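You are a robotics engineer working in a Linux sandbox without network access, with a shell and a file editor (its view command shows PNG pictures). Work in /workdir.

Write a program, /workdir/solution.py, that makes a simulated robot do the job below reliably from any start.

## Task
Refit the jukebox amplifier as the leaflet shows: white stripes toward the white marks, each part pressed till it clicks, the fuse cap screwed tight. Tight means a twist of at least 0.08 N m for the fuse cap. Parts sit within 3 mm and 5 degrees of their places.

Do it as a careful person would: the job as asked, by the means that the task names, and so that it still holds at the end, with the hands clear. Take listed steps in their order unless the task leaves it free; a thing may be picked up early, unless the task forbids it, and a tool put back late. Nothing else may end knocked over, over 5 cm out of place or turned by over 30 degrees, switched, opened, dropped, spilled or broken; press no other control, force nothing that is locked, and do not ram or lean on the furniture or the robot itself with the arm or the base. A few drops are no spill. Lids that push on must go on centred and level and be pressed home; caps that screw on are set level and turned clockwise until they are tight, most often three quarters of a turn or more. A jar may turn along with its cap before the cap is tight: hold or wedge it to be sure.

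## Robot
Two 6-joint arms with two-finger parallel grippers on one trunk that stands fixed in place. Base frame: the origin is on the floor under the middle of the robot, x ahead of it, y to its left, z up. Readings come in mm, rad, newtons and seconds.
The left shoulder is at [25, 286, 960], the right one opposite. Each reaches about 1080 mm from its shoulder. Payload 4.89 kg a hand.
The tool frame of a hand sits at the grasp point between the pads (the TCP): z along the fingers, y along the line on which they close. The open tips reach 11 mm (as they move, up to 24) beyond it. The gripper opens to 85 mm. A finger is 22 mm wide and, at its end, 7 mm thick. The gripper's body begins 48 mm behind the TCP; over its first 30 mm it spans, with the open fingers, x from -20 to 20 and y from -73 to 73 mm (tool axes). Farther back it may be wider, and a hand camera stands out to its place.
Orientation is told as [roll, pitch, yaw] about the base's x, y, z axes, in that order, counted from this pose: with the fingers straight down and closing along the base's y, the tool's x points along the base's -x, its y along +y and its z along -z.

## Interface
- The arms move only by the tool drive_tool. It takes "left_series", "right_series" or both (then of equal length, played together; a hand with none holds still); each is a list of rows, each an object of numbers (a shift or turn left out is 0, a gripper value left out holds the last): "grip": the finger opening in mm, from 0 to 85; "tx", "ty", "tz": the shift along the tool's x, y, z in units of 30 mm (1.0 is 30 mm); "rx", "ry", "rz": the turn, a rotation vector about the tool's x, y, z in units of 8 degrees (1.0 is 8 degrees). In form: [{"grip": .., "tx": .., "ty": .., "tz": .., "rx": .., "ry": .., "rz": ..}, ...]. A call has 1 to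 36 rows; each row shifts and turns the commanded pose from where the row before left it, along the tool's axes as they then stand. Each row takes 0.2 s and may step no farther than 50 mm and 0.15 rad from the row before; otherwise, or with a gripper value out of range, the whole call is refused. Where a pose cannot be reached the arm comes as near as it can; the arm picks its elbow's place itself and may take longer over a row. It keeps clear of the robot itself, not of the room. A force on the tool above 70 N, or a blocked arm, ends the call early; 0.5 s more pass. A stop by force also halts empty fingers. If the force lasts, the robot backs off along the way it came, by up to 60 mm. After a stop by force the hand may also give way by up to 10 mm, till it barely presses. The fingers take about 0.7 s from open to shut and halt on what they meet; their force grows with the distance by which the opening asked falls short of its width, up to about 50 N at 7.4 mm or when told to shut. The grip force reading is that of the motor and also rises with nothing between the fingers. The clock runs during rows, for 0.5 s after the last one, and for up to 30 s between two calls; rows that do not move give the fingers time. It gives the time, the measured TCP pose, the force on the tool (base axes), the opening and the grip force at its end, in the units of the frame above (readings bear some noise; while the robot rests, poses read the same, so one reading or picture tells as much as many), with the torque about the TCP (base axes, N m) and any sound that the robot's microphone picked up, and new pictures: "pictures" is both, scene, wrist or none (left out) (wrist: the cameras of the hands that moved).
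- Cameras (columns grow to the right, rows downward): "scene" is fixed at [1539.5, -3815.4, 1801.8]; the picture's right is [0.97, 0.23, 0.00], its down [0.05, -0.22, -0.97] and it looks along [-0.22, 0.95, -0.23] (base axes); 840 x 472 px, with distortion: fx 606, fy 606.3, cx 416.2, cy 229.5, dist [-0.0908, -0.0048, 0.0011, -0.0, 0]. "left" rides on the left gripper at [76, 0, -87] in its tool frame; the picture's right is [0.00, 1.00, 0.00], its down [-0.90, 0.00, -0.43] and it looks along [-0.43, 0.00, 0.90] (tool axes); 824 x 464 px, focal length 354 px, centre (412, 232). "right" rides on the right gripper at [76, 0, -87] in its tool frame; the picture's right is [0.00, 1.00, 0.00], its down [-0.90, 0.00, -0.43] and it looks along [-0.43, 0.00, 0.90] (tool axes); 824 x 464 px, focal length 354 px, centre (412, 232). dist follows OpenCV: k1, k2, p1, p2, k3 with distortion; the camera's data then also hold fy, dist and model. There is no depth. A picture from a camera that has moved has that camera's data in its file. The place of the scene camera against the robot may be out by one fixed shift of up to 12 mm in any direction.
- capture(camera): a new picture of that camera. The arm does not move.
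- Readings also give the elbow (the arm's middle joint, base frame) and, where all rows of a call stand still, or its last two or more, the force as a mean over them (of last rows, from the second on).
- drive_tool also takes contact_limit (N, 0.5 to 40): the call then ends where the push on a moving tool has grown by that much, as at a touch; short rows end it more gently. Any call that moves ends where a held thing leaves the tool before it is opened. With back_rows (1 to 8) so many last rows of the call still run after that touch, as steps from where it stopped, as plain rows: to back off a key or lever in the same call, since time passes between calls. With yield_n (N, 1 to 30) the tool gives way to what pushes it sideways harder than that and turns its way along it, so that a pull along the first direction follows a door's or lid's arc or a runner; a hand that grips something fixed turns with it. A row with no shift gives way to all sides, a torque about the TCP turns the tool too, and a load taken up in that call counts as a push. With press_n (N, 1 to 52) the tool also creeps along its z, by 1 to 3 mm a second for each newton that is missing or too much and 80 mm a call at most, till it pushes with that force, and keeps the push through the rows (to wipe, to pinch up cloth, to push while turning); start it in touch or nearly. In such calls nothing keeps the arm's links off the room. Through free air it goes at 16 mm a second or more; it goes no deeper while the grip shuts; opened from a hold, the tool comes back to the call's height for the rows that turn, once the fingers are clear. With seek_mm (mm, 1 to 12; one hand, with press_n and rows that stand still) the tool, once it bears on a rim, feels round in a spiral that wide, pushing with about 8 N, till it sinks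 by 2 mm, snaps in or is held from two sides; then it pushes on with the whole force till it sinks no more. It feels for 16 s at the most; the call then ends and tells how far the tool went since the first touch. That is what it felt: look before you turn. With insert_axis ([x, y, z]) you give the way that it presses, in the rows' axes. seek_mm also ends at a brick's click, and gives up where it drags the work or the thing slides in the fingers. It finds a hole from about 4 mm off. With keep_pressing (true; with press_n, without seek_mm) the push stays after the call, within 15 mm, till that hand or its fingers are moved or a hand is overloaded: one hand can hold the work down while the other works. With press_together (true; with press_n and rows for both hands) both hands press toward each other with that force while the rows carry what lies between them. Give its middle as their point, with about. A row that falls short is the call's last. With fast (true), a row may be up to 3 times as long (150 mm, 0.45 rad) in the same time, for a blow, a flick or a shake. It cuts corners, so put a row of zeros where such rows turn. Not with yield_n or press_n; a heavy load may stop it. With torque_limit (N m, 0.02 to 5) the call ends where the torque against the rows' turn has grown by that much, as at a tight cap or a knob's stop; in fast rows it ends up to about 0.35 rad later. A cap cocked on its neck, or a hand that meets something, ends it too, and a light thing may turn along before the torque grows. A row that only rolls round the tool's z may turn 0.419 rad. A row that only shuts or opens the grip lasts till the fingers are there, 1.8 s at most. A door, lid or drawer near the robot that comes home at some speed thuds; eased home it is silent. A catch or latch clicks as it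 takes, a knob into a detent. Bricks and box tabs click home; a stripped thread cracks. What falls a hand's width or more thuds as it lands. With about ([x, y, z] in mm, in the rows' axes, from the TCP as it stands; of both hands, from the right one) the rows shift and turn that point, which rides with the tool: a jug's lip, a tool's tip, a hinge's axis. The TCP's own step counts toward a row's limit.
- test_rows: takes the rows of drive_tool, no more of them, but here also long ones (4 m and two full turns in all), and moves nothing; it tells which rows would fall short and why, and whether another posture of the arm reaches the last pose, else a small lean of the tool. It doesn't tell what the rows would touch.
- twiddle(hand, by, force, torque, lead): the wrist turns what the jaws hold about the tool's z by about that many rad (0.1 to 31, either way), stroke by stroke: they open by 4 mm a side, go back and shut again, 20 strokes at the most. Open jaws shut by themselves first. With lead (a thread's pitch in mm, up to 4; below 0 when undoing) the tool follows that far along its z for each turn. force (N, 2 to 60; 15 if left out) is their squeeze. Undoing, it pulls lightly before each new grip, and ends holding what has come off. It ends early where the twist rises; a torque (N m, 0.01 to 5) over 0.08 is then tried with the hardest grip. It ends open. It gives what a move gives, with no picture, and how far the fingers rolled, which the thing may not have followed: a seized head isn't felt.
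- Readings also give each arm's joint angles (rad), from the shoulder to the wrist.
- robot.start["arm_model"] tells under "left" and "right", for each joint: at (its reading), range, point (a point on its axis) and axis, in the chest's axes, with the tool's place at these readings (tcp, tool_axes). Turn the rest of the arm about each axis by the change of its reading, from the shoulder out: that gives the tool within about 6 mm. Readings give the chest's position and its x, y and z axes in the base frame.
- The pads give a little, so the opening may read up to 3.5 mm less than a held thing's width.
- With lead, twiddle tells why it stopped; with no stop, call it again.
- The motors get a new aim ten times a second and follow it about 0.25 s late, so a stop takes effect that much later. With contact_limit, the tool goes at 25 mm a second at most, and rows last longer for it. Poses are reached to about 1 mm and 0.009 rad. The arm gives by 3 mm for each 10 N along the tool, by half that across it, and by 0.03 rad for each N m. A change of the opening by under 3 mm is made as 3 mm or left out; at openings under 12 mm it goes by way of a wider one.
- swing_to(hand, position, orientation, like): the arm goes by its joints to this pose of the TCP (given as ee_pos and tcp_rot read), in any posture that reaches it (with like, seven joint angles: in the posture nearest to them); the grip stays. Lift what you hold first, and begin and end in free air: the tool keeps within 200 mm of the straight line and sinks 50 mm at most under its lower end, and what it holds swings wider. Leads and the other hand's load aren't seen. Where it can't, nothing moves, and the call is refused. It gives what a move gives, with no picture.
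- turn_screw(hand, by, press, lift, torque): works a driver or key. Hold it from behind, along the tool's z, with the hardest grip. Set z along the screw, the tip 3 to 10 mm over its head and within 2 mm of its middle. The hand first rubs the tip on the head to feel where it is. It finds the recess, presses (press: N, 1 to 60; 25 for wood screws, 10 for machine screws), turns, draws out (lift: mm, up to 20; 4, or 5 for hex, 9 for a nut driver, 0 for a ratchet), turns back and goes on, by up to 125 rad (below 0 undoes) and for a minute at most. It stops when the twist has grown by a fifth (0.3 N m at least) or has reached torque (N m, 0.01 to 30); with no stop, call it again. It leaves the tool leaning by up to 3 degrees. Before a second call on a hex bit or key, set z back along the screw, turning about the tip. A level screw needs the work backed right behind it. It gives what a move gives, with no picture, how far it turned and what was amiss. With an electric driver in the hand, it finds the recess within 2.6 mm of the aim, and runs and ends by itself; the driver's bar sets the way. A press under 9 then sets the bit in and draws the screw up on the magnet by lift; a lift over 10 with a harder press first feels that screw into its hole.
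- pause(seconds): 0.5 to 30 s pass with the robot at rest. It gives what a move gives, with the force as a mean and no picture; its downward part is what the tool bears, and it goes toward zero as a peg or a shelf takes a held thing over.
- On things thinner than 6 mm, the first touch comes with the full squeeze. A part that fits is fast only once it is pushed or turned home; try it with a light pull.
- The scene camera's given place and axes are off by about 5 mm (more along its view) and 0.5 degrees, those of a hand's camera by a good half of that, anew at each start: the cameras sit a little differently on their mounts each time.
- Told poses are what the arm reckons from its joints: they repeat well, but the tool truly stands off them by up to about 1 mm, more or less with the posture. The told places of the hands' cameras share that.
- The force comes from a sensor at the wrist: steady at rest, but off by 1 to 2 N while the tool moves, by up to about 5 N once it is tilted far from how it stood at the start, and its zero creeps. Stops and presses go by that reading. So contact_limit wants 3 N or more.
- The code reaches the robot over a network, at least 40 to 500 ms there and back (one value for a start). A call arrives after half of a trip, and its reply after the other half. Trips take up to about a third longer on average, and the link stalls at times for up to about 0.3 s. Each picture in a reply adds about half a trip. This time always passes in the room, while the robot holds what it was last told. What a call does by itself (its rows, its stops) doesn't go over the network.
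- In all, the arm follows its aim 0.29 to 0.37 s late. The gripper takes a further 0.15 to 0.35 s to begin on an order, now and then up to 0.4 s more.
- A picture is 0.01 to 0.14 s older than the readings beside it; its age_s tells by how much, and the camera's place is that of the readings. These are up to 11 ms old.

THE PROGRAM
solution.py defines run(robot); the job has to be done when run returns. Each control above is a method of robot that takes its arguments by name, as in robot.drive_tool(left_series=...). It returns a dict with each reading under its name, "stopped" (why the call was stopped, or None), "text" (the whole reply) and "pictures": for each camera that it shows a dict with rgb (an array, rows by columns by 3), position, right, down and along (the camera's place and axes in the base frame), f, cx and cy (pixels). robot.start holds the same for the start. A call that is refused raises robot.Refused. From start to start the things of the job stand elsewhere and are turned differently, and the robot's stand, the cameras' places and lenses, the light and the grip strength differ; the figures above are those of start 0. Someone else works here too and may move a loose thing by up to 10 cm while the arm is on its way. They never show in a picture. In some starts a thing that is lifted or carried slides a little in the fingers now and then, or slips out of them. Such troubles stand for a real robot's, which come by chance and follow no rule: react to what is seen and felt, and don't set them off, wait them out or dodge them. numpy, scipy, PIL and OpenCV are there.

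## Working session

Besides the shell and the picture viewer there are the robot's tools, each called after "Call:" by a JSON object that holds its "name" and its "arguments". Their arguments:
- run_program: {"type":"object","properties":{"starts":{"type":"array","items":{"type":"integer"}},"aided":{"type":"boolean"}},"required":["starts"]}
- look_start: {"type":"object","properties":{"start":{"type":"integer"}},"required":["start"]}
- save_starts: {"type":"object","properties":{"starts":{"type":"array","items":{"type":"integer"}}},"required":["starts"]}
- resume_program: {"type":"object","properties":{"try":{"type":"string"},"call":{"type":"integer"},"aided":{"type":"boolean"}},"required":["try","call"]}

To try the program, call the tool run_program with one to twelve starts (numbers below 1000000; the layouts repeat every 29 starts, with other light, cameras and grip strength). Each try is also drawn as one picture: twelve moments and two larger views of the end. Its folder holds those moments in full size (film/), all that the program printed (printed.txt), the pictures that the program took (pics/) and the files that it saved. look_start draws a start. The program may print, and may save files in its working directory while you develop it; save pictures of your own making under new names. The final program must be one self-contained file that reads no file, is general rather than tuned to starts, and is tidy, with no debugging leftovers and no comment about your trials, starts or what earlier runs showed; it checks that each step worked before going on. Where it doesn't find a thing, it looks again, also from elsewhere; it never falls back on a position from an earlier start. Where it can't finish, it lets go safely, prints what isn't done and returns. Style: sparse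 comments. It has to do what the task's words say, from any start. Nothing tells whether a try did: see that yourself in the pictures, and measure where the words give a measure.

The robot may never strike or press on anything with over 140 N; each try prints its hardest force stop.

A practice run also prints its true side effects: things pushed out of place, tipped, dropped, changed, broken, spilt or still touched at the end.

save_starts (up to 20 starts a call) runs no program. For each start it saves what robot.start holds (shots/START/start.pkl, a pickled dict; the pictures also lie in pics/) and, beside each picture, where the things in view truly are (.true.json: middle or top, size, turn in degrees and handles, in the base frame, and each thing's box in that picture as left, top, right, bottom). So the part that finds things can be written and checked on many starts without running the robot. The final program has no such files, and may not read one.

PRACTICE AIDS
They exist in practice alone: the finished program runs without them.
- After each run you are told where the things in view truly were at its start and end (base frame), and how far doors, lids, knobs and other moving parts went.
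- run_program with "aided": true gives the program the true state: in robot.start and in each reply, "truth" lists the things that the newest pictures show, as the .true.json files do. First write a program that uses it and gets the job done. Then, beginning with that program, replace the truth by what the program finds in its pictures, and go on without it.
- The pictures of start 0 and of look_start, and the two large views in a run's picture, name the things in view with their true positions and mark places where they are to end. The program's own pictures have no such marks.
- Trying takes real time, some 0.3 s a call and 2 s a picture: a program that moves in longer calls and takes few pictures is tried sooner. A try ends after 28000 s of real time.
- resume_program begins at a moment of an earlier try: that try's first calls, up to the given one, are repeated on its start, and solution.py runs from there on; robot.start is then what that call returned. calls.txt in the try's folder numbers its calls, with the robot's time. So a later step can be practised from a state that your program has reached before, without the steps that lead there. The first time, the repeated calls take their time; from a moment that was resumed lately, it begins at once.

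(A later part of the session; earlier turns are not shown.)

```bash
cd /workdir && cat src/g_job.py
```

```text
# ---------------------------------------------------------------- the job

ATTEMPTS = 12
HARDEST_PUSH = 56


class Fitter(Planner):
    """Finds the parts, carries them from hand to hand and fits them."""

    # Looking

    def look(self, wishes, arms=None):
        """Takes a view for each (target, direction, distance, roll), with the arm that suits it best."""
        plans = []
        for wish in wishes:
            options = [(*self.lookout(arm, *wish), arm) for arm in arms or self.arms]
            plans.append(min(options, key=lambda option: option[0]))
        views = []
        for arm in self.arms:
            for pose in [pose for _, pose, chosen in plans if chosen is arm and pose is not None]:
                self.park(self.other(arm))
                self.ready(arm, 85)
                self.go(arm, pose)
                views.append(self.picture(arm))
        return views

    def bearing(self):
        return np.arctan2(*self.scene.bench()[1::-1, 1])

    def overview(self, tilt=0):
        bench = self.scene.bench()
        places = [(-260, -170), (-260, 70), (-30, 70), (-30, -170), (200, -170), (200, 70), (430, 70), (430, -170)]
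        along = unit(tilt * bench[:3, 1] - UP)
        return self.look([(apply(bench, [*place, 0]), along, 400, self.bearing()) for place in places])

    def find_chassis(self, views):
        """Finds the chassis, and on it the true places of both hand cameras."""
        scene = self.scene
        scene.grid = None
        scene.chassis, match = spot_chassis(views, scene.table)
        if match < 0.3:
            views += self.look([(vector(700, y, scene.table), -UP, 450, 0) for y in (-500, -170, 170, 500)])
            scene.chassis, match = spot_chassis(views, scene.table)
        views += self.overview()
        scene.lay_out(views, calibrate(views, spot_chassis(views, scene.table)[0])[0])
        close, ahead = [], self.bearing()
        for arm in self.arms:
            wishes = [(apply(scene.bench(), [-30, -20, 60]), vector(np.cos(ahead + side), np.sin(ahead + side), 0) * lean - UP,
                       distance, ahead + roll)
                      for distance, lean, side, roll in ((270, 0, 0, 0), (200, 0.35, 0, np.pi / 2), (190, 0.45, np.pi / 2, np.pi),
                                                         (200, 0.35, 0, -np.pi / 2), (170, 0.45, -np.pi / 2, 0))]
            close += self.look(wishes, [arm])
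        chassis, sightings = calibrate(views + close, scene.chassis)
        if min(sightings.values()) < 4:
            raise Failed('a camera does not see the sockets')
        del close
        scene.lay_out(views, chassis)
        scene.find_parts(views)

    def take_stock(self, tilt):
        views = self.overview(tilt)
        self.scene.lay_out(views, self.scene.chassis)
        self.scene.find_parts(views)

    def look_closely(self, part):
        """Two near views of a part, from its two ends if it lies."""
        along = unit(part.pose[:3, 2 if part.lies else 0] * [1, 1, 0])
        arm = min(self.arms, key=lambda arm: norm(part.centre - arm.chain.base))
        return self.look([(part.centre, 0.55 * side * along - UP, 175, None) for side in (-1, 1)], [arm])

    def locate(self, part):
        """Refits a resting part and its neighbours from near by, and gives its rating."""
        scene, views = self.scene, self.look_closely(part)
        scene.refresh(views, part.centre)
        rating = scene.rate(views, part, (-5, -3, 0, 3, 5))
        if rating < LIKELY:
            scene.parts.remove(part)
            scene.mistaken.append(part)
            raise Failed('it is not where it was seen')
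        for other in scene.parts:
            if other is not part and gap_to_balls(other.balls(), part.balls()) < 40:
                before = other.pose
                if scene.rate(views, other) < LIKELY:
                    other.pose = before
        scene.map_clutter()
        return rating

    def height_of(self, part):
        """How far above home a part stands in its seat."""
        x, score = fit_outline(part.kind, self.look_closely(part), lambda x, _: shift(*x) @ part.pose, [0.8, 0.8, 4], part.sunk)
        if score < LIKELY:
            raise Failed('it does not stand in its place')
        return x[2]

    def stripe_error(self, part):
        """How far the stripe of a seated part is turned from its mark."""
        errors, stripe = [], apply(part.pose, [16, 0, 19])
        for side in (-0.3, 0.3, 0, -0.6, 0.6):
            for view in self.look([(stripe, -0.55 * (part.pose @ turn(z=side))[:3, 0] - UP, 150, None)]):
                errors += [error for error in [seated_stripe(part, view)] if error is not None]
            if len(errors) > 1 and np.sort(np.abs(errors - np.median(errors)))[1] < 2 * DEG:
                break
        return np.median(errors or [0])

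    def roll_to(self, arm, eye, azimuth):
        """Rolls a hand till the eye sees it from an azimuth about the tool's z."""
        rolls = np.linspace(JOINTS_LOW[5], JOINTS_HIGH[5], 240) - arm.q[5]
        q = arm.q + np.outer(rolls, np.eye(6)[5])
        x, y, _ = apply(inv(arm.chain.forward(q)[0]), [eye])[:, 0].T
        best = rolls[np.abs(wrap(np.arctan2(y, x) - azimuth)).argmin()]
        sense = np.sign((inv(arm.chain.forward(q[0])[0]) @ arm.chain.forward(q[1])[0])[1, 0])
        steps = np.linspace(0, sense * best, int(abs(best) / 0.3) + 2)[1:]
        self.follow(arm, arm.aim @ turn(z=np.r_[steps, steps[-1]]))

    def inspect(self, holder):
        """Shows the load to the other hand's camera, to learn how it sits in the fingers."""
        viewer, load = self.other(holder), holder.load
        stand, lookout = self.plan_showing(holder)
        self.go(holder, stand)
        self.ready(viewer, 85)
        self.go(viewer, lookout)
        eye, views = (viewer.measured @ EYE)[:3, 3], []
        for azimuth in (90, 180, -90, 0) if load.kind.keyed else (90, -90):
            self.roll_to(holder, eye, azimuth * DEG)
            views.append(self.picture(viewer))
        if fit_held(holder, views + [self.picture(holder)]) < LIKELY:
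            raise Failed('the hand does not hold what it should')
        if load.kind.keyed:
            load.pose = load.pose @ turn(z=find_stripe(holder, views))
            self.roll_to(holder, eye, np.arctan2(*load.pose[1::-1, 0]))
            view = self.picture(viewer)
            pose, facing = facing_camera(holder, view)
            if (stripe := centre_stripe(view, pose)) is None:
                raise Failed('its stripe does not show')
            load.pose, load.stripe_seen = load.pose @ turn(z=facing + stripe), True
        self.park(viewer)

    # Picking up and passing on

    def hold(self, arm, part, width):
        """Shuts the fingers on a part and checks that they have it."""
        self.grip(arm, 0)
        if not -5 < arm.opening - width < 3.5:
            self.grip(arm, width + 10)
            self.straight(arm, arm.aim @ shift(z=-BACK_OFF), 10)
            raise Failed('the fingers missed it')
        pose = inv(arm.measured) @ part.pose
        arm.load, arm.held_width = Part(part.kind, centred(pose, part.kind, width), 0, part.stripe_seen), width

    def release(self, arm, play):
        arm.load = None
        self.grip(arm, arm.held_width + play)

    def approach(self, arm, pose, slack=2.5, grazes=0):
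        """Goes straight to a pose, and backs off if it is stopped by more than so many touches."""
        for _ in range(grazes + 1):
            if self.straight(arm, pose, 8, contact_limit=6) or norm(arm.measured[:3, 3] - pose[:3, 3]) < slack:
                return
        self.scene.bumps.append(pose[:3, 3])
        self.straight(arm, pose @ shift(z=-BACK_OFF))
        raise Failed('something is in the way')

    def drag(self, part):
        arm, pose, pull = self.plan_drag(part)
        self.ready(arm, 0)
        self.go(arm, shift(z=LIFT) @ pose)
        if not self.straight(arm, shift(z=-5) @ pose, 2, contact_limit=3):
            self.straight(arm, shift(z=-1.5) @ arm.aim)
        for leg in pull:
            self.straight(arm, frame(leg) @ arm.aim, 3)
        self.straight(arm, shift(z=LIFT) @ arm.aim, 4)

    def pick(self, seat, seatable):
        """Picks up a part for a seat, and gives the arm that holds it."""
        scene, drags = self.scene, 0
        for doubt in (0.7, 0.6, 0.5, 0.4, 0.3):
            parts = [part for part in scene.parts if part.kind is seat.kind]
            if not parts:
                scene.mistaken = []
                raise Failed('none is in sight')
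            part = max(parts, key=lambda part: min(self.gaps(part.balls(), [part], floor=40), 15))
            rating = self.locate(part)
            plan = self.plan_pick(part, seatable)
            on_table = part.centre[2] < scene.table + part.kind.girth + 8
            if part.lies and on_table and (not plan or plan[0] > 10 + 3 * drags):
                self.drag(part)
                self.take_stock(0)
                drags += 1
                continue
            if not plan:
                raise Failed('it cannot be reached')
            _, arm, grasp, play = plan
            tool = part.pose @ grasp.pose
            self.ready(arm, grasp.width + play)
            self.go(arm, tool @ shift(z=-BACK_OFF))
            if scene.still_there(self.picture(arm), part) > doubt * rating:
                self.approach(arm, tool, grazes=1)
                self.hold(arm, part, grasp.width)
                scene.remove(part)
                self.straight(arm, shift(z=LIFT) @ arm.aim, 10)
                return arm
        raise Failed('it cannot be picked up')

    def hand_over(self, giver, wanted):
        """Passes the load to the other hand by one of the wanted grasps; tells whether there was a way to."""
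        taker = self.other(giver)
        for _ in range(3):
            plan = len(wanted) and self.plan_hand_over(giver, wanted)
            if not plan:
                return False
            meeting, grasp = plan
            self.go(giver, meeting)
            self.ready(taker, grasp.width + PLAY)
            self.go(taker, giver.measured @ giver.load.pose @ grasp.pose @ shift(z=-BACK_OFF))
            if 0 < fit_held(giver, [self.picture(giver), self.picture(taker)]) < LIKELY:
                raise Failed('it does not show as it should between the hands')
            part = Part(giver.load.kind, giver.measured @ giver.load.pose, 0, giver.load.stripe_seen)
            if self.room_between(giver, grasp[None])[0] > 1 and taker.reaches((part.pose @ grasp.pose)[None, None])[1][0]:
                self.straight(taker, part.pose @ grasp.pose @ shift(z=-BACK_OFF / 2))
                self.approach(taker, part.pose @ grasp.pose, 1.5)
                self.hold(taker, part, grasp.width)
                self.release(giver, 10)
                self.straight(giver, giver.aim @ shift(z=-BACK_OFF))
                return True
        return False

    def put_down(self, arm):
        pose, load = self.plan_put_down(arm), arm.load
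        if pose is None:
            raise Failed('there is no room to put it down')
        self.go(arm, shift(z=LIFT) @ pose)
        self.straight(arm, shift(z=-2) @ pose, 5, contact_limit=3)
        self.release(arm, 12)
        self.scene.parts.append(Part(load.kind, arm.measured @ load.pose))
        self.scene.bare &= ~self.scene.covered(self.scene.parts[-1].solids(), 2)
        self.straight(arm, arm.aim @ shift(z=-BACK_OFF), 10)

    def fetch(self, seat):
        """Gets a part into a hand that can fit it; gives that arm and its pose with the part at home."""
        kind = seat.kind
        seatable = {arm: self.seatable(arm, seat) for arm in self.arms}
        arm = next((arm for arm in self.arms if arm.load), None) or self.pick(seat, seatable)
        for _ in range(8):
            other = self.other(arm)
            if self.seating(arm, seat) is not None:
                self.inspect(arm)
                if (pose := self.seating(arm, seat)) is not None:
                    return arm, pose
            wanted = self.seatable(other, seat, False) if arm.load.stripe_seen else seatable[other]
            by_foot = grasps(kind, 'foot', (45, 60, 75, 90))
            by_foot = by_foot[(by_foot.cost < by_foot.cost.min() + 1.5) & (not kind.flat)].rolled(circle(8))
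            endwise = abs(arm.load.pose[2, 2]) > 0.9
            if self.hand_over(arm, wanted) or (endwise or len(seatable[arm])) and self.hand_over(arm, by_foot):
                arm = other
            else:
                self.put_down(arm)
                arm = self.pick(seat, seatable)
        raise Failed('no hand gets a fitting hold of it')

    # Fitting

    def push(self, arm, deepest, zero, hardest=HARDEST_PUSH):
        """Pushes down, harder step by step, till something clicks or the tool is too deep; then eases off."""
        clicks = self.clicks
        while self.clicks == clicks and (force := arm.force - zero)[2] < hardest - 3 and arm.measured[2, 3] > deepest:
            if not self.straight(arm, shift(z=-np.clip(0.3 * (hardest - force[2]), 1.5, 5)) @ arm.aim, 2):
                break
        for _ in range(3):
            if (force := arm.force - zero)[2] > 9 or norm(force[:2]) > 6:
                self.straight(arm, shift(*0.12 * force[:2], 0.27 * max(force[2] - 4, 0)) @ arm.aim, 4)

    def lower(self, arm, seat, home):
        """Lets the load down into its seat, feeling for the hole if need be; gives the force reading in free air."""
        top = seat.mouth - seat.z + 15
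        self.go(arm, next(pose for pose in shift(z=np.array([max(top, 85), top + 15, top])) @ home
                          if arm.reaches(pose[None, None])[1][0]))
        view = self.picture(arm)
        if has_slid(arm, view):
            raise Failed('it has slid in the fingers')
        home[:2, 3] += socket_offset(view, self.scene.chassis)
        self.straight(arm, shift(z=top - 5) @ home)
        self.drive(arm, [{}])
        zero, lag = arm.force, (arm.aim - arm.measured)[:3, 3]
        self.straight(arm, shift(*lag[:2], -1) @ home, 3, contact_limit=3.5)
        touch = arm.measured[2, 3]
        if touch > home[2, 3] + 3.5 and seat.kind not in (BULB, FUSE, FUSE_CAP):
            self.push(arm, touch - 2.5, zero, 20)
        if seat.kind is FUSE_CAP or arm.measured[2, 3] > max(home[2, 3] + 3.5, touch - 2.5):
            if self.drive(arm, [{}] * 5, press_n=10, seek_mm=4, insert_axis=list(-home[2, :3])):
                arm.aim = frame((zero - arm.force) * [0.15, 0.15, 0.3]) @ arm.measured
        return zero

    def give_up(self, arm, seat, why):
        self.straight(arm, shift(z=seat.mouth - seat.z + 12) @ arm.aim, 5)
        raise Failed(why)

    def withdraw(self, arm, seat):
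        self.straight(arm, shift(z=seat.kind.length - seat.kind.split + 25) @ arm.aim, 10)

    def insert(self, arm, seat, home):
        """Fits the load, lets go of it, and checks that it is home."""
        kind, clicks, part = seat.kind, self.clicks, self.scene.seated(seat)
        zero = self.lower(arm, seat, home)
        if kind not in (FUSE, FUSE_CAP) and self.clicks <= clicks and arm.measured[2, 3] - home[2, 3] < seat.mouth - seat.z - 2:
            self.push(arm, home[2, 3] - 4, zero)
        height = arm.measured[2, 3] - home[2, 3]
        if self.clicks <= clicks and height > (8 if kind is FUSE_CAP else 3.5 if kind is FUSE else -2):
            self.give_up(arm, seat, 'it does not go in')
        if kind is FUSE_CAP:
            self.screw(arm, seat, home)
        else:
            self.release(arm, 8)
        self.withdraw(arm, seat)
        self.scene.parts.append(part)
        if kind in (FUSE, FUSE_CAP):
            if self.height_of(part) > 2.5:
                raise Failed('it stands too high')
        elif self.clicks <= clicks:
            self.press_on_top(arm, part, home)
        if kind.keyed:
            self.line_up(arm, seat, part, home)
        self.scene.parts.remove(part)

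    def press_on_top(self, arm, part, home):
        """Presses a part home with the shut fingertips."""
        clicks, top = self.clicks, apply(part.pose, [0, 0, part.kind.length + self.height_of(part)])
        pose = frame(top, home[:3, :3]) @ shift(z=-tip(0))
        self.ready(arm, 0)
        self.go(arm, shift(z=18) @ pose)
        zero = arm.force
        self.straight(arm, shift(z=-3) @ pose, 3, contact_limit=4)
        self.push(arm, pose[2, 3] - 12, zero)
        self.straight(arm, shift(z=30) @ pose)
        if self.clicks <= clicks:
            raise Failed('it does not click home')

    def line_up(self, arm, seat, part, home):
        """Looks at a seated part's stripe; if it is off its mark, turns the part and presses it home again."""
        clicks = self.clicks
        for _ in range(3):
            if abs(error := self.stripe_error(part)) < 2.8 * DEG:
                return
            self.ready(arm, arm.held_width + 8)
            self.go(arm, home @ shift(z=-BACK_OFF))
            zero = arm.force
            self.approach(arm, home)
            self.hold(arm, part, arm.held_width)
            self.straight(arm, part.pose @ turn(z=-error) @ inv(part.pose) @ arm.aim)
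            self.straight(arm, shift(z=3) @ arm.aim, 2)
            if self.clicks < clicks:
                self.push(arm, home[2, 3] - 4, zero)
            self.release(arm, 8)
            self.withdraw(arm, seat)
            if self.clicks < clicks:
                self.press_on_top(arm, part, home)
        raise Failed('its stripe is off the mark')

    def screw(self, arm, seat, home):
        """Starts the cap on its thread without letting go, tries it with a pull, and twists it tight."""
        rolls = np.linspace(0, min(arm.roll_left(arm.q), FIRST_TURN), 13)[1:]
        self.follow(arm, arm.aim @ turn(z=rolls), press_n=5, torque_limit=0.2)
        started = arm.measured
        self.straight(arm, shift(z=9) @ arm.aim, 2, contact_limit=10)
        if arm.measured[2, 3] > started[2, 3] + 2:
            self.give_up(arm, seat, 'it does not catch the thread')
        self.release(arm, 8)
        self.settle(arm)
        self.straight(arm, started)
        for _ in range(5):
            reply = self.take(self.robot.twiddle(hand=arm.name, by=12, force=20, torque=0.2, lead=1.5))
            arm.aim = arm.measured
            if 'twist' in str(reply['stopped']):
                return
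        self.withdraw(arm, seat)
        raise Failed('it does not get tight')

    def start_afresh(self, attempt):
        """Gets the arms apart after a failure, and looks the table over again if no part is in hand."""
        holder = next((arm for arm in self.arms if arm.load), None)
        for arm in (*self.arms, *self.arms):
            if arm is not holder:
                self.park(arm)
        if not holder:
            self.take_stock(0.3 * (attempt % 3 - 1))
        elif attempt % 3 == 0:
            self.put_down(holder)

    def fit(self, seat):
        for attempt in range(ATTEMPTS):
            try:
                if attempt:
                    self.start_afresh(attempt)
                arm, home = self.fetch(seat)
                self.insert(arm, seat, home)
                self.scene.fitted.append(seat)
                return
            except Failed as trouble:
                print(f'{seat.kind.name}: {trouble}')
        raise Failed(f'the {seat.kind.name} could not be fitted')

    def work(self, views):
        self.find_chassis(views)
        for seat in JOB:
            self.fit(seat)

    def clear_away(self):
        """Puts down what the hands still hold, and takes them away from the work."""
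        for arm in self.arms:
            for step in (self.put_down, self.park) if arm.load else (self.park,):
                try:
                    step(arm)
                except Failed as trouble:
                    print(f'{arm.name} arm: {trouble}')


def run(robot):
    fitter = Fitter(robot, Scene())
    try:
        fitter.work([fitter.view(arm, robot.start['pictures'][arm.name]) for arm in fitter.arms])
    except Failed as trouble:
        print(f'Stopped: {trouble}.')
    fitter.clear_away()
    left = [seat.kind.name for seat in JOB if seat not in fitter.scene.fitted]
    if fitter.clicks < sum(seat.kind not in (FUSE, FUSE_CAP) for seat in fitter.scene.fitted):
        print('A pop was heard: a fitted part may have come loose.')
    print('Not fitted: ' + ', '.join(left) if left else 'All parts are fitted.')
```

```bash
cd /workdir && cat src/e_motion.py
```

```text
# ---------------------------------------------------------------- moving

MARGIN = 12
TRUNK = [Solid(shift(-40, 0, 750), (170, 250, 750)), Solid(shift(0, 0, 900), (150, 510, 120))]


class Arm:
    def __init__(self, name, start):
        self.name = name
        side = 1 if name == 'left' else -1
        self.chain = Chain(side, np.add(start['chest position'], start['arm_model'][name]['point'][0]))
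        self.mount, self.cast = np.zeros(6), colour_cast(start['pictures'][name]['rgb'])
        self.load, self.held_width = None, 0
        self.read(start)
        self.aim = self.measured
        self.rest = self.chain.joints(shift(400, side * 560, USUAL_TABLE + 380) @ DOWN)

    def read(self, reply):
        def value(key):
            return np.asarray(reply[f'{self.name}_{key}'], float)

        self.measured = frame(value('ee_pos'), Rotation.from_euler('xyz', value('tcp_rot')).as_matrix()) @ DOWN
        self.q = np.delete(value('joint angles'), 2)
        self.opening, self.force, self.torque = float(value('width')), value('force'), value('torque')

    def balls(self, q, opening=None, loaded=True):
        tool, links = self.chain.forward(q)
        own = hand_balls(min(round(self.opening if opening is None else opening), 85))
        if self.load and loaded:
            own = np.vstack([own, self.load.balls()])
        return np.concatenate([placed(tool, own), links], -2)

    def roll_left(self, q):
        """How far the wrist can still roll about the tool's z."""
        return JOINTS_HIGH[5] + self.chain.side * q[..., 5]

    def reaches(self, paths):
        """Joint angles along paths (n, k, 4, 4), and which paths the arm can follow."""
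        q = self.chain.joints(paths)
        return q, np.isfinite(q).all((1, 2)) & (np.abs(np.diff(q, axis=1)) < 0.7).all((1, 2))


class Mover:
    """Plans and makes moves that keep clear of the scene."""

    def __init__(self, robot, scene):
        self.robot, self.scene = robot, scene
        self.arms = [Arm(name, robot.start) for name in ('left', 'right')]
        self.random = np.random.default_rng(0)
        self.clicks = 0     # less those that were heard to pop out again

    def other(self, arm):
        return self.arms[arm is self.arms[0]]

    def gaps(self, balls, ignore=(), squeeze=0, floor=0):
        """How far spheres are from all but the arms; loose things count as smaller by squeeze, the table as lower by floor."""
        but_upper_arm = balls - [0, 0, 0, 1000] * (balls[..., 3:] == LINK_RADII[-1])
        return np.min([gap_to_solids(balls, self.scene.furniture()), gap_to_solids(but_upper_arm, TRUNK),
                       (balls[..., 2] - balls[..., 3]).min(-1) - self.scene.table + floor,
                       self.scene.loose_gaps(balls, ignore) + squeeze], axis=0)

    def room(self, arm, balls, *options, **more):
        """The same for an arm's spheres, counting the other arm as parked."""
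        other = self.other(arm)
        parked = other.balls(other.rest, 85, loaded=False)
        return np.minimum(self.gaps(balls, *options, **more), gap_to_balls(balls, parked[parked[:, 3] > 20]) - 8)

    def gaps_on_way(self, arm, q, opening=None):
        balls, other = arm.balls(q, opening), self.other(arm)
        return np.minimum(self.gaps(balls), gap_to_balls(balls, other.balls(other.q)))

    def sweep(self, arm, a, b):
        """Joint angles from a to b, in steps that a row can take."""
        t = np.linspace(0, 1, 41)
        poses = arm.chain.forward(a + (b - a) * t[:, None])[0]
        steps = inv(poses[:-1]) @ poses[1:]
        length = np.r_[0, np.cumsum(np.maximum(norm(steps[:, :3, 3], axis=1) / 42, angle_of(steps) / 0.13) + 1e-6)]
        t = np.interp(np.linspace(0, length[-1], int(length[-1]) + 2), length, t)
        return a + (b - a) * t[1:, None]

    def route(self, arm, goal):
        """Joint waypoints to the goal, or None."""
        start = arm.q
        ends = self.gaps_on_way(arm, np.array([start, goal]))
        places = arm.chain.forward(np.array([start, goal]))[0]
        if not ends[1] > -1:
            return None

        def clear(a, b):
            q = np.linspace(a, b, 3 * len(self.sweep(arm, a, b)) + 1)
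            away = norm(arm.chain.forward(q)[0][:, None, :3, 3] - places[:, :3, 3], axis=-1)
            return (self.gaps_on_way(arm, q) >= np.minimum(MARGIN, (ends - 1 + 0.1 * away).min(1))).all()

        if clear(start, goal):
            return [goal]
        lifts = [shift(z=z) @ shift(*-back * unit((p[:3, 3] - arm.chain.base) * [1, 1, 0])) @ p
                 for p in places for z, back in ((60, 0), (130, 30), (220, 100), (300, 200))]
        nodes = [q for q in arm.chain.joints(np.array(lifts)) if np.isfinite(q[0])]
        for spread in (0.0, 0.3, 0.6, 0.9, 0.4):
            mix = self.random.random((14, 1))
            extra = start * mix + goal * (1 - mix) + spread * self.random.normal(size=(14, 6))
            extra[:, 1] -= self.random.uniform(0.1, 0.6, 14)
            nodes += list(np.clip(extra, JOINTS_LOW, JOINTS_HIGH))
            nodes = [q for q, gap in zip(nodes, self.gaps_on_way(arm, np.array(nodes))) if gap > MARGIN]
            path = shortest_path([start, goal] + nodes, clear)
            if path:
                return path
        return None

    def take(self, reply):
        for arm in self.arms:
            arm.read(reply)
        heard = str(reply.get('heard'))
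        self.clicks += heard.count('snap') + heard.count('click') - heard.count('pop')
        return reply

    def drive(self, arm, rows, **options):
        """Plays rows, and tells whether they ran to their end."""
        for k in range(0, len(rows), 36):
            try:
                reply = self.robot.drive_tool(**{arm.name + '_series': rows[k:k + 36]}, **options)
            except self.robot.Refused as refusal:
                arm.aim = arm.measured
                raise Failed(refusal) from refusal
            stopped = self.take(reply)['stopped']
            if stopped:
                arm.aim = arm.measured
                break
        for holder in self.arms:
            if holder.load and holder.opening < max(holder.held_width - 5, 2):
                holder.load = None
                raise Failed('the part slipped out')
        return not stopped

    def follow(self, arm, poses, **options):
        steps = inv(np.concatenate([arm.aim[None], poses[:-1]])) @ poses
        turns = Rotation.from_matrix(steps[:, :3, :3]).as_rotvec() / (8 * DEG)
        rows = [dict(zip(('tx', 'ty', 'tz', 'rx', 'ry', 'rz'), map(float, [*step[:3, 3] / 30, *rv])))
                for step, rv in zip(steps, turns)]
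        arm.aim = poses[-1]
        return self.drive(arm, rows, **options)

    def straight(self, arm, pose, step=20, **options):
        return self.follow(arm, np.concatenate([between(arm.aim, pose, step), [pose]]), **options)

    def go(self, arm, pose):
        """Moves through free air, making room first if the other arm is in the way and holds nothing."""
        goal, other = arm.chain.joints(pose), self.other(arm)
        for aside in ([], [other], [arm, other]):
            for parker in aside:
                if parker is arm or not parker.load:
                    self.park(parker)
            if self.move(arm, goal):
                return
        raise Failed(f'no clear way for the {arm.name} arm')

    def move(self, arm, goal):
        """Moves to joint angles; tells whether there was a way."""
        way, pose = self.route(arm, goal), arm.chain.forward(goal)[0]
        if not way:
            return False
        legs = [self.sweep(arm, a, b) for a, b in zip([arm.q] + way, way)]
        self.settle(arm)
        done = self.follow(arm, arm.chain.forward(np.vstack([np.vstack([leg, leg[-1]]) for leg in legs]))[0])
        if self.settle(arm) or not done:
            if norm(arm.measured[:3, 3] - pose[:3, 3]) > 15:
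                raise Failed(f'the {arm.name} arm was held up')
            self.straight(arm, pose)
        return True

    def settle(self, arm):
        """In free air the hand is where it was sent: mends the reckoning of that, and tells whether it had to."""
        for _ in range(2):
            if norm(arm.measured[:3, 3] - arm.aim[:3, 3]) < 1.8 and angle_of(inv(arm.aim) @ arm.measured) < 0.02:
                return False
            self.drive(arm, [{}] * 2)
        arm.aim = arm.measured
        return True

    def park(self, arm):
        return norm(arm.q - arm.rest) < 0.1 or self.move(arm, arm.rest)

    def grip(self, arm, opening):
        self.drive(arm, [{'grip': float(np.clip(opening, 0, 85))}])

    def ready(self, arm, opening):
        """Sets the opening of an empty hand, parking it first if its fingers would touch anything."""
        if abs(min(opening, 85) - arm.opening) > 1.5:
            if min(self.gaps_on_way(arm, arm.q, width) for width in np.linspace(arm.opening, opening, 6)) < 3:
                self.go(arm, arm.chain.forward(arm.rest)[0])
            self.grip(arm, opening)

    def picture(self, arm):
        return self.view(arm, self.robot.capture(camera=arm.name)['pictures'][arm.name])

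    def view(self, arm, picture):
        return View(picture, arm, self.arms)


def shortest_path(nodes, clear):
    """The way from the first node to the second, testing only those legs that a shortest way uses."""
    nodes = np.array(nodes)
    cost = norm((nodes[:, None] - nodes) * [3, 3, 2, 1, 1, 0.5], axis=-1) + 0.5
    cost[0, 1] = cost[1, 0] = np.inf
    tested = set()
    while True:
        before = dijkstra(cost, indices=0, return_predecessors=True)[1]
        path = [1]
        while path[0] > 0:
            path.insert(0, before[path[0]])
        if path[0] < 0:
            return None
        for a, b in zip(path, path[1:]):
            if (a, b) not in tested and not clear(nodes[a], nodes[b]):
                cost[a, b] = cost[b, a] = np.inf
                break
            tested.add((a, b))
        else:
            return list(nodes[path[1:]])
```

```bash
cd /workdir && cat src/f_plans.py; cat t/z.py t/z2.py; cat t/n.py
```

```text
# ---------------------------------------------------------------- planning grasps and poses

BACK_OFF = 55   # from where a hand comes straight at a part
LIFT = 35
FIRST_TURN = 4.2    # of the fuse cap, which starts it on its thread
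PLAY = 16       # by how much the fingers open beyond a part's width


@dataclass
class Grasps:
    """Ways to hold a part."""
    pose: np.ndarray    # of the tool, in the part's frame
    width: np.ndarray
    cost: np.ndarray

    def __len__(self):
        return len(self.cost)

    def __getitem__(self, index):
        return Grasps(self.pose[index], self.width[index], self.cost[index])

    def __add__(self, other):
        return Grasps(*(np.concatenate(pair) for pair in zip(vars(self).values(), vars(other).values())))

    def rolled(self, angles, costs=0):
        i, k = combos(np.arange(len(self)), np.arange(len(angles)))
        return Grasps(turn(z=angles)[k] @ self.pose[i], self.width[i], self.cost[i] + (costs + 0 * angles)[k])

    def hands(self, play, back=0, place=np.eye(4)):
        """The spheres of the hands round a part at a place, opened by play and drawn back."""
        own = np.array([hand_balls(min(round(width + play), 85)) for width in self.width])
        return np.concatenate([apply(place @ self.pose @ shift(z=-back), own[..., :3]), own[..., 3:]], -1)


@cache
def grasps(kind, end, pitches):
    """Grasps from a part's +x side. At pitch 0 the hand comes from the given end, and those that keep to it cost least."""
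    pitch, s, dip = (a[:, None] for a in combos(np.radians(pitches), np.arange(-12, kind.length + 13), (2, 4, 7, 11)))
    slant = pitch if end == 'top' else np.pi - pitch
    sin, cos, z = np.sin(slant), np.cos(slant), np.arange(0.25, kind.length, 0.5)
    beyond = (dip - 11 * np.abs(cos)) / np.maximum(sin, 0.01)
    behind = (z - s) * cos + beyond
    on_pad = np.minimum(11 - np.abs((z - s) * sin), np.minimum(behind, 37 - behind))
    width = 2 * (kind.radius(z) * (on_pad > -1.5)).max(1, keepdims=True)
    contact = ((on_pad > 0) & (2 * kind.radius(z) > np.maximum(width - 0.6, 1.4 * kind.girth))).sum(1) / 2
    pitch, s, dip, slant, beyond, width = (a[:, 0] for a in (pitch, s, dip, slant, beyond, width))
    pose = shift(z=s) @ turn(y=np.pi + slant) @ shift(z=beyond - tip(width))

    corners = apply(pose, vector(np.array([-11, 11]), 0, tip(width)[:, None]))[..., 2] - kind.split
    spare = corners.min(1) if end == 'top' else -corners.max(1)
    cost = np.maximum(12 - contact, 0) / 6 + np.interp(dip, (2, 4, 11), (1.6, 0.6, 0)) + np.abs(spare - 1.5) / 20 + np.clip(1 - spare, 0, 8) / 2
    cost += np.interp(pitch / DEG, (0, 16, 45, 70, 90, 135), (0, 3, 0.2, 0, 0.2, 4))
    found = Grasps(pose, width, cost)[(contact >= 3.5) & (np.abs(beyond) < 16)]
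    found = found[gap_to_balls(found.hands(0)[:, -14:], kind.balls()) > 2]
    return found + Grasps(found.pose @ turn(z=np.pi), found.width, found.cost)


def top_grasps(kind):
    sets = [grasps(kind, 'top', (pitch,)) for pitch in (0, 8, 16)]
    best = [found[found.cost < found.cost.min() + 0.8] for found in sets]
    return best[0][:len(best[0]) // 2] + best[1] + best[2]


def end_to_end(kind):
    """Grasps of a short part by its two ends, from its +x side."""
    lean, aside, dip, roll = combos(np.arange(-45, 46, 9) * DEG, np.arange(-8, 9, 2), (0, 2, 4, 8), (0, np.pi))
    pose = (shift(y=aside, z=kind.length / 2) @ turn(z=lean) @ turn(y=-np.pi / 2) @ turn(z=np.pi / 2 + roll)
            @ shift(z=dip - tip(min(kind.length, 85))))
    found = Grasps(pose, 0 * lean + kind.length, 8 + np.abs(aside) / 6 + np.abs(lean) - np.minimum(dip, 4) / 3)
    return found[found.width < 72]


def fingertips(tools, opening):
    """The corners of the fingers' ends."""
    opening = np.minimum(opening, 85)[..., None]
    corners = FINGER_END + vector(0, opening / 2, tip(opening))
    return apply(tools, np.concatenate([corners, corners * [1, -1, 1]], -2))


def lowest_tip(tools, opening):
    return fingertips(tools, opening)[..., 2].min(-1)


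def cheapest(costs, test, limit=3000):
    """Yields the indices that pass a test, the cheapest first."""
    order = np.argsort(costs, kind='stable')[:min(np.isfinite(costs).sum(), limit)]
    for k in range(0, len(order), 50):
        yield from order[k:k + 50][test(order[k:k + 50])]


def strain(q):
    """A cost for postures near the arm's limits, and for those that reach round to the other arm's side."""
    limits = (np.maximum(0.4 - np.minimum(q - JOINTS_LOW, JOINTS_HIGH - q), 0) * [2, 2, 1, 2, 2, 1]).sum(-1)
    return limits + 8 * np.maximum(q[..., 0] - 0.3, 0) * np.maximum(q[..., 4] - 1.6, 0)


class Planner(Mover):
    """Chooses where to look from, and how and where to hold things."""

    def travel(self, arm, q):
        return 0.1 * norm((q - arm.q) * [2, 2, 2, 1, 1, 0.5], axis=-1) + strain(q)

    def lookout(self, arm, target, along, distance, roll):
        """The cost and the tool pose of the view that comes nearest to the one asked."""
        tilt, azimuth, rolls, far = combos(np.arange(1, 62, 10) * DEG, circle(12), circle(16), (1, 1.15, 1.4))
        ray = vector(np.sin(tilt) * np.cos(azimuth), np.sin(tilt) * np.sin(azimuth), -np.cos(tilt))
        poses = aimed(target, ray, distance * far, rolls)
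        q = arm.chain.joints(poses)
        cost = 3 * norm(ray - unit(along), axis=1) + 2 * (far - 1) + self.travel(arm, q)
        if roll is not None:
            cost += np.abs(wrap(rolls - roll))

        def good(i):
            seen = self.scene.grid is None or self.scene.in_sight((poses[i] @ EYE)[:, :3, 3], target)
            return seen & (self.room(arm, arm.balls(q[i], 85)) > 20)

        return next(((cost[i], poses[i]) for i in cheapest(cost, good)), (np.inf, None))

    def seating_paths(self, arm, seat, tools):
        """Joint angles over a seat and at it, and whether the arm gets there."""
        return arm.reaches(shift(z=np.array([seat.mouth - seat.z + 15, 0, -12])) @ tools[:, None])

    def seatable(self, arm, seat, any_roll=True):
        """The grasps from which an arm can fit a part."""
        base, rolls = top_grasps(seat.kind), circle(24)
        if seat.kind is FUSE_CAP:
            base = base[base.pose[:, 2, 2] < -0.999]
        found, home = base.rolled(rolls), self.scene.chassis @ seat.pose()
        q, good = self.seating_paths(arm, seat, home @ found.pose)
        good &= (q[:, 0, 2] > JOINTS_LOW[2] + 0.1) & (np.abs(q[:, 0, 5]) < JOINTS_HIGH[5] - 0.2)
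        if good.any():
            links = arm.chain.forward(q[good, 1])[1]
            good[good] = self.room(arm, np.concatenate([found[good].hands(8, 0, home), links], 1)) > 1.4
        return base[good.reshape(len(base), -1).any(1)].rolled(rolls) if any_roll else found[good]

    def seating(self, arm, seat):
        """The tool pose that has the arm's load at home, or None."""
        yaws = circle(72)[[36]] if arm.load.stripe_seen else circle(72)
        tools = self.scene.chassis @ seat.pose() @ turn(z=yaws) @ inv(arm.load.pose)
        q, good = self.seating_paths(arm, seat, tools)
        good &= tools[:, 2, 2] < -np.cos((4 if seat.kind is FUSE_CAP else 22) * DEG)
        if not good.any():
            return None
        gaps = self.room(arm, arm.balls(q[good, 1], arm.held_width + 8, loaded=False))
        cost = self.travel(arm, q[good, 0]) - np.minimum(gaps, 12) / 8
        if seat.kind is FUSE_CAP:
            cost += 3 * np.maximum(FIRST_TURN + 0.3 - arm.roll_left(q[good, 0]), 0)
        return tools[good][np.argmin(cost + 100 * (gaps < -0.5))] if gaps.max() > -0.5 else None

    def plan_pick(self, part, seatable):
        """The cost, the arm, the grasp and the fingers' play for picking up a part, or None."""
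        options = []
        for arm in self.arms:
            if part.upright:
                found = seatable[arm] + top_grasps(part.kind).rolled(circle(24), 4)
            else:
                end = 'foot' if len(seatable[self.other(arm)]) else 'top'
                up = np.arctan2(part.pose[2, 1], part.pose[2, 0])
                leans = np.arange(-40, 41, 5) * DEG if part.lies else circle(18)
                found = grasps(part.kind, end, (45, 60, 75, 90, 105, 120, 135))
                found = found.rolled(up + leans, 2 * np.abs(leans) * part.lies)
                found.cost += 0.4 * ((found.pose[:, 2, 0] > 0) == (end == 'top'))
                found += end_to_end(part.kind).rolled(np.array([up]))
                found.cost += 2 * (end == 'top')
            options += [(cost, arm, *rest) for cost, *rest in self.picks(arm, part, found)]
        return min(options, key=lambda option: option[0], default=None)

    def picks(self, arm, part, found):
        """Yields the best of some grasps for wide fingers, for narrow ones, and for ones that push loose things aside."""
        found = found[lowest_tip(part.pose @ found.pose, found.width) > self.scene.table + 0.4]
        tools = (part.pose @ found.pose)[:, None]
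        q, good = arm.reaches(np.concatenate([tools @ shift(z=np.array([-BACK_OFF, -15, 0])), shift(z=LIFT) @ tools], 1))
        if not good.any():
            return
        found, q = found[good], q[good, :3]
        costs = found.cost + self.travel(arm, q[:, 0])
        wary = 1.5 * sum(norm(place - part.centre) < 0.5 * part.kind.length + 25 for place in self.scene.bumps)
        for play, margin, squeeze, extra in np.add(((PLAY, 2, 0, 0), (8, 1.5, 0, 1), (5, 1, 0, 2), (5, 1, 3.5, 4)), (0, wary, 0, 0)):
            def clear(i):
                hands = np.stack([found[i].hands(play, back, part.pose) for back in (BACK_OFF, 15, 0)], 1)
                balls = np.concatenate([hands, arm.chain.forward(q[i])[1]], 2)
                return (self.room(arm, balls, [part], squeeze, margin) > margin).all(1)

            free = np.ones(len(found), bool)
            for back in range(0, 40, 3):
                if free.any():
                    tips = fingertips(part.pose @ found.pose[free] @ shift(z=-back), found.width[free] + play)
                    free[free] = self.gaps(np.pad(tips, ((0, 0), (0, 0), (0, 1))), [part], squeeze, margin) > margin
            for i in itertools.islice(cheapest(np.where(free, costs, np.inf), clear), 1):
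                yield costs[i] + extra, found[i], play
                if costs[i] < costs.min() + 1:
                    return

    def plan_drag(self, part):
        """The arm, the pose of its shut fingertips on a lying part, and pulls along and across it that give it room."""
        scene, kind, balls = self.scene, part.kind, part.balls()
        along = unit(part.pose[:3, 2] * [1, 1, 0])
        place = frame(part.centre + kind.radius(kind.length / 2) * UP, np.column_stack([along, np.cross(UP, along), UP]))
        ahead, across = combos((-60, -40, -20, 0, 20, 40, 60), (-16, 0, 16))
        pulls = np.stack([np.outer(ahead, along), np.outer(across, place[:3, 1])], 1)
        moves = np.array([[0, 0], [0.5, 0], [1, 0], [1, 0.5]]) @ pulls
        free = (scene.bare | scene.covered(part.solids(), 8)) & ~scene.covered(scene.furniture(), 0)
        room = sample(scene.distance_from(~free), scene.grid.cells(balls[:, :3] + moves[:, :, None])) - balls[:, 3]
        far = np.min([norm((part.centre + moves[:, -1] - arm.chain.base)[:, :2], axis=1) for arm in self.arms], axis=0)
        cost = np.maximum(far - 880, 0) / 8 - np.minimum(room[:, -1], 25).mean(1) + 100 * ~pulls.any((1, 2))
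        cost += 3 * np.maximum(np.minimum(room[0, 0].min(), 0) - room.min((1, 2)), 0) + self.random.normal(size=len(cost))

        lean, pitch, yaw, aside = combos(np.arange(-40, 41, 10) * DEG, np.arange(-45, 46, 15) * DEG, circle(4), (0, -2, 2))
        tools = turn(x=lean) @ turn(y=pitch) @ turn(z=yaw) @ DOWN
        tips = fingertips(tools, np.zeros(1))
        low = tips[..., 2:] < tips[..., 2:].min(1, keepdims=True) + 0.5
        flat = (lean == 0) & (pitch == 0)
        tools = place @ shift(y=aside * flat) @ frame(-(tips * low).sum(1) / low.sum(1)) @ tools
        for pull in pulls[np.argsort(cost)[:5]]:
            way = frame([LIFT * UP, 0 * UP, pull[0] / 2, pull[0], pull.sum(0), pull.sum(0) + LIFT * UP])
            for arm in self.arms:
                q, good = arm.reaches(way @ tools[:, None])
                tilt = np.where(good, np.abs(lean) + np.abs(pitch) + np.abs(aside) / 10, np.inf)
                for i in cheapest(tilt, lambda i: (self.room(arm, arm.balls(q[i], 0), [part]) > 1).all(1)):
                    return arm, tools[i], pull
        raise Failed('the part cannot be reached')

    def spots(self, count, low, high):
        """Random poses over the table, and costs that favour those low over its bare middle."""
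        scene = self.scene
        inland = scene.distance_from(~scene.top)
        rows, columns = np.nonzero(inland > 30)
        k = self.random.integers(len(rows), size=count)
        cell, height = (rows[k], columns[k]), self.random.uniform(low, high, count)
        cost = height / 150 + np.maximum(120 - inland[cell], 0) / 80 + 1.0 * scene.covered(scene.furniture(), 30)[cell]
        axes = Rotation.from_quat(self.random.normal(size=(count, 4))).as_matrix()
        return frame(scene.grid.point(*cell) + height[:, None] * UP, axes), cost

    def room_between(self, giver, wanted):
        """The least gap between the hands while the other one takes the giver's load by each grasp."""
        held = Grasps(inv(giver.load.pose)[None], np.array([giver.held_width]), np.zeros(1))
        pairs = [(wanted.hands(*way), held.hands(0)[0]) for way in ((PLAY, 15), (PLAY, 0), (0, 0))]
        pairs += [(wanted.hands(0), held.hands(10, back)[0]) for back in (0, 15)]
        return np.min([gap_to_balls(*pair) for pair in pairs], axis=0)

    def plan_hand_over(self, giver, wanted):
        """The giver's tool pose and the grasp by which the other hand takes its load, or None."""
        taker, held = self.other(giver), inv(giver.load.pose)
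        crosswise = 0.3 * np.abs(wanted.pose[:, :3, 1] @ held[:3, 1])
        roomy = list(itertools.islice(cheapest(wanted.cost + crosswise, lambda i: self.room_between(giver, wanted[i]) > 2), 60))
        if not roomy:
            return None
        roomy = wanted[np.array(roomy)]
        roomy.cost -= np.minimum(self.room_between(giver, roomy), 8) / 8
        poses, cost = self.spots(40000, 50, 320)
        poses, grasp = poses @ shift(z=-giver.load.kind.length / 2), roomy[self.random.integers(len(roomy), size=len(cost))]
        keep = (np.maximum((poses @ held)[:, 2, 2], (poses @ grasp.pose)[:, 2, 2]) < 0.2)
        poses, grasp, cost = poses[keep], grasp[keep], cost[keep]
        way = shift(z=np.array([0, -BACK_OFF]))
        qg, good_giver = giver.reaches((poses @ held)[:, None] @ way)
        qt, good_taker = taker.reaches((poses @ grasp.pose)[:, None] @ way)
        cost = np.where(good_giver & good_taker, cost + grasp.cost + self.travel(giver, qg[:, 0]) + strain(qt[:, 0]), np.inf)

        def clear(i):
            a, b = giver.balls(qg[i]), taker.balls(qt[i], roomy.width.max() + PLAY)
            apart = np.minimum(*(gap_to_balls(one[..., -len(LINK_RADII):, :], two) for one, two in ((a, b), (b, a))))
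            return (np.min([self.room(giver, a), self.gaps(b), apart], axis=0) > 18).all(1)

        return next(((poses[i] @ held, grasp[i]) for i in cheapest(cost, clear)), None)

    def plan_showing(self, holder):
        """Poses for the holder and for the other hand, whose camera sees the load as the holder rolls it."""
        viewer = self.other(holder)
        poses, cost = self.spots(4000, 120, 330)
        q = holder.chain.joints(poses)
        q[:, 5] = 0 * q[:, 5] + holder.q[5]
        spun = np.repeat(q[:, None], 10, 1)
        spun[..., 5] = circle(10)
        cost = np.where(poses[:, 2, 2] < 0.1, cost + 3 * self.travel(holder, q), np.inf)
        azimuth, rise, roll = combos(circle(12), (5 * DEG, 20 * DEG), circle(12))
        for i in itertools.islice(cheapest(cost, lambda i: (self.room(holder, holder.balls(spun[i])) > 15).all(1)), 30):
            tool, swept = holder.chain.forward(q[i])[0], holder.balls(spun[i]).reshape(-1, 4)
            ray = -vector(np.cos(azimuth) * np.cos(rise), np.sin(azimuth) * np.cos(rise), np.sin(rise)) @ tool[:3, :3].T
            target = apply(tool @ holder.load.pose, [0, 0, 0.4 * holder.load.kind.length])
            views = aimed(target, ray, 155, roll)
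            qv = viewer.chain.joints(views)

            def clear(k):
                balls = viewer.balls(qv[k], 85)
                return np.minimum(self.gaps(balls), gap_to_balls(balls, swept)) > 14

            for k in cheapest(np.where(ray[:, 2] < -0.5, ray[:, 2] + self.travel(viewer, qv), np.inf), clear):
                return tool, views[k]
        raise Failed('no place to look the part over')

    def plan_put_down(self, arm):
        """The tool pose that rests the load on bare table, in both arms' reach if it can be."""
        scene, load = self.scene, arm.load
        poses, cost = self.spots(30000, 0, 0)
        room = sample(scene.distance_from(~scene.bare), scene.grid.cells(poses[:, :3, 3])) - load.kind.length / 2
        far = np.max([norm((poses[:, :3, 3] - a.chain.base)[:, :2], axis=1) for a in self.arms], axis=0)
        yaw, roll = self.random.uniform(-np.pi, np.pi, (2, len(cost)))
        off = self.random.choice([0, 0, 0, 0, -1, 1], len(cost)) * self.random.uniform(0, 1.2, len(cost))
        pitch = off + (0 if load.kind.flat else np.pi / 2)
        poses = frame(poses[:, :3, 3]) @ turn(z=yaw) @ turn(y=pitch) @ turn(z=roll) @ shift(z=-load.kind.length / 2)
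        z, r = np.transpose(load.kind.profile)
        lowest = (poses[:, 2, 3, None] + z * np.cos(pitch)[:, None] - r * np.abs(np.sin(pitch))[:, None]).min(1)
        tools = shift(z=scene.table - lowest) @ poses @ inv(load.pose)
        drop = np.maximum(scene.table + 1 - lowest_tip(tools, np.array([arm.held_width])), 0)
        tools = shift(z=drop) @ tools
        q, good = arm.reaches(np.stack([shift(z=LIFT) @ tools, tools, tools @ shift(z=-BACK_OFF)], 1))
        cost += np.maximum(far - 800, 0) / 50 + np.maximum(50 - room, 0) / 20 + 8 * np.abs(off) + drop / 2 + 2 * tools[:, 2, 2]
        cost = np.where(good & (room > 5) & (tools[:, 2, 2] < -0.6), cost + self.travel(arm, q[:, 0]), np.inf)

        def clear(i):
            return (self.room(arm, arm.balls(q[i], arm.held_width + 12, loaded=False), floor=2) > 2).all(1)

        return next((tools[i] for i in cheapest(cost, clear)), None)
from t.x import *
import dev
C=pickle.load(open('data/held.pkl','rb')); part=int(sys.argv[1]); out={}
def count(a,V,pose):
    n=0
    for v in V:
        P=v.tools[a.name]@pose; pts,_=outline(a.load.kind,apply(inv(P),v.camera[:3,3])); n+=(v.read(v.clear,apply(P,pts))>.99).sum()
    return n
for i,c in list(enumerate(C))[part::2]:
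    V=[lview(g) for g in c['G']]; a=arm_of(c); R=[]
    p,s=fit_in_hand(a,V,a.load.pose,2.8); R.append((p,s,count(a,V,p)))
    for st in shift(*combos((-6,0,6),(0,),(-6,0,6)))@a.load.pose:
        p,s=fit_in_hand(a,V,st,3.5); R.append((p,s,count(a,V,p)))
    for rule in (lambda r:r[1],lambda r:(r[1]-.2)*r[2]):
        p=max(R[1:10],key=rule)[0]; p,s=fit_in_hand(a,V,p,1.5); R.append((p,s,count(a,V,p)))
    out[i]=R
pickle.dump(out,open('data/heldfit%d.pkl'%part,'wb'))
from t.x import *
C=pickle.load(open('data/held.pkl','rb')); F={}
for k in (0,1): F.update(pickle.load(open('data/heldfit%d.pkl'%k,'rb')))
def E(c,p): e,t=err(c,p); return norm(e),t
ev=lambda r:(r[1]-.2)*r[2]
rules={'prior':None,'near':lambda R:R[0],'old':lambda R:R[10] if R[10][1]>R[0][1]+.04 else R[0]}
for f in (1.05,1.15,1.3): rules['ev%.2f'%f]=lambda R,f=f:R[11] if ev(R[11])>f*ev(R[0]) else R[0]
rules['both']=lambda R:R[11] if ev(R[11])>1.1*ev(R[0]) and R[11][1]>R[0][1]+.04 else R[0]
for name,rule in rules.items():
    e=np.array([E(c,rule(F[i])[0] if rule else c['pose']) for i,c in enumerate(C)])
    print(name,'rms %.2f'%np.sqrt((e[:,0]**2).mean()),'>2.5:',(e[:,0]>2.5).sum(),'>4:',(e[:,0]>4).sum(),'tilt>4:',(e[:,1]>4).sum())
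for i,c in enumerate(C):
    R=F[i]; a,b=E(c,R[0][0]),E(c,R[11][0]); ch=E(c,rules['both'](R)[0])
    if ch[0]>2.8 or ch[1]>5 or a[0]>2.8: print(c['run'],c['n'],c['tag'][:4],c['kind'],'prior %.1f/%.0f'%E(c,c['pose']),'near %.1f/%.0f %.2f %d'%(*a,*R[0][1:]),'far %.1f/%.0f %.2f %d'%(*b,*R[11][1:]),'FAR' if rules['both'](R) is R[11] else '')
from dev import *
for f in sys.argv[1:]:
    F,name,pose=load_state(f); a=[x for x in F.arms if x.name==name][0]; o=F.other(a); g=a.chain.joints(pose)
    print(f[5:],name,'q',a.q,'goal',g,'other',o.q,'loads',bool(a.load),bool(o.load))
    for tag,q in (('now',a.q),('goal',g)):
        b=a.balls(q); ob=o.balls(o.q); d=norm(b[:,None,:3]-ob[None,:,:3],axis=-1)-b[:,None,3]-ob[None,:,3]; i,j=np.unravel_index(d.argmin(),d.shape)
        print('   ',tag,'scene %.1f'%F.gaps(b),'arms %.1f'%d.min(),'balls',i-len(b),j-len(ob),'tool',a.chain.forward(q)[0][:3,3],'z',a.chain.forward(q)[0][:3,2])
    print('    other tool',o.measured[:3,3],o.measured[:3,2]); t=time.time(); print('    routes',[bool(F.route(a,g)) for _ in range(3)],'%.1f s'%(time.time()-t))
```

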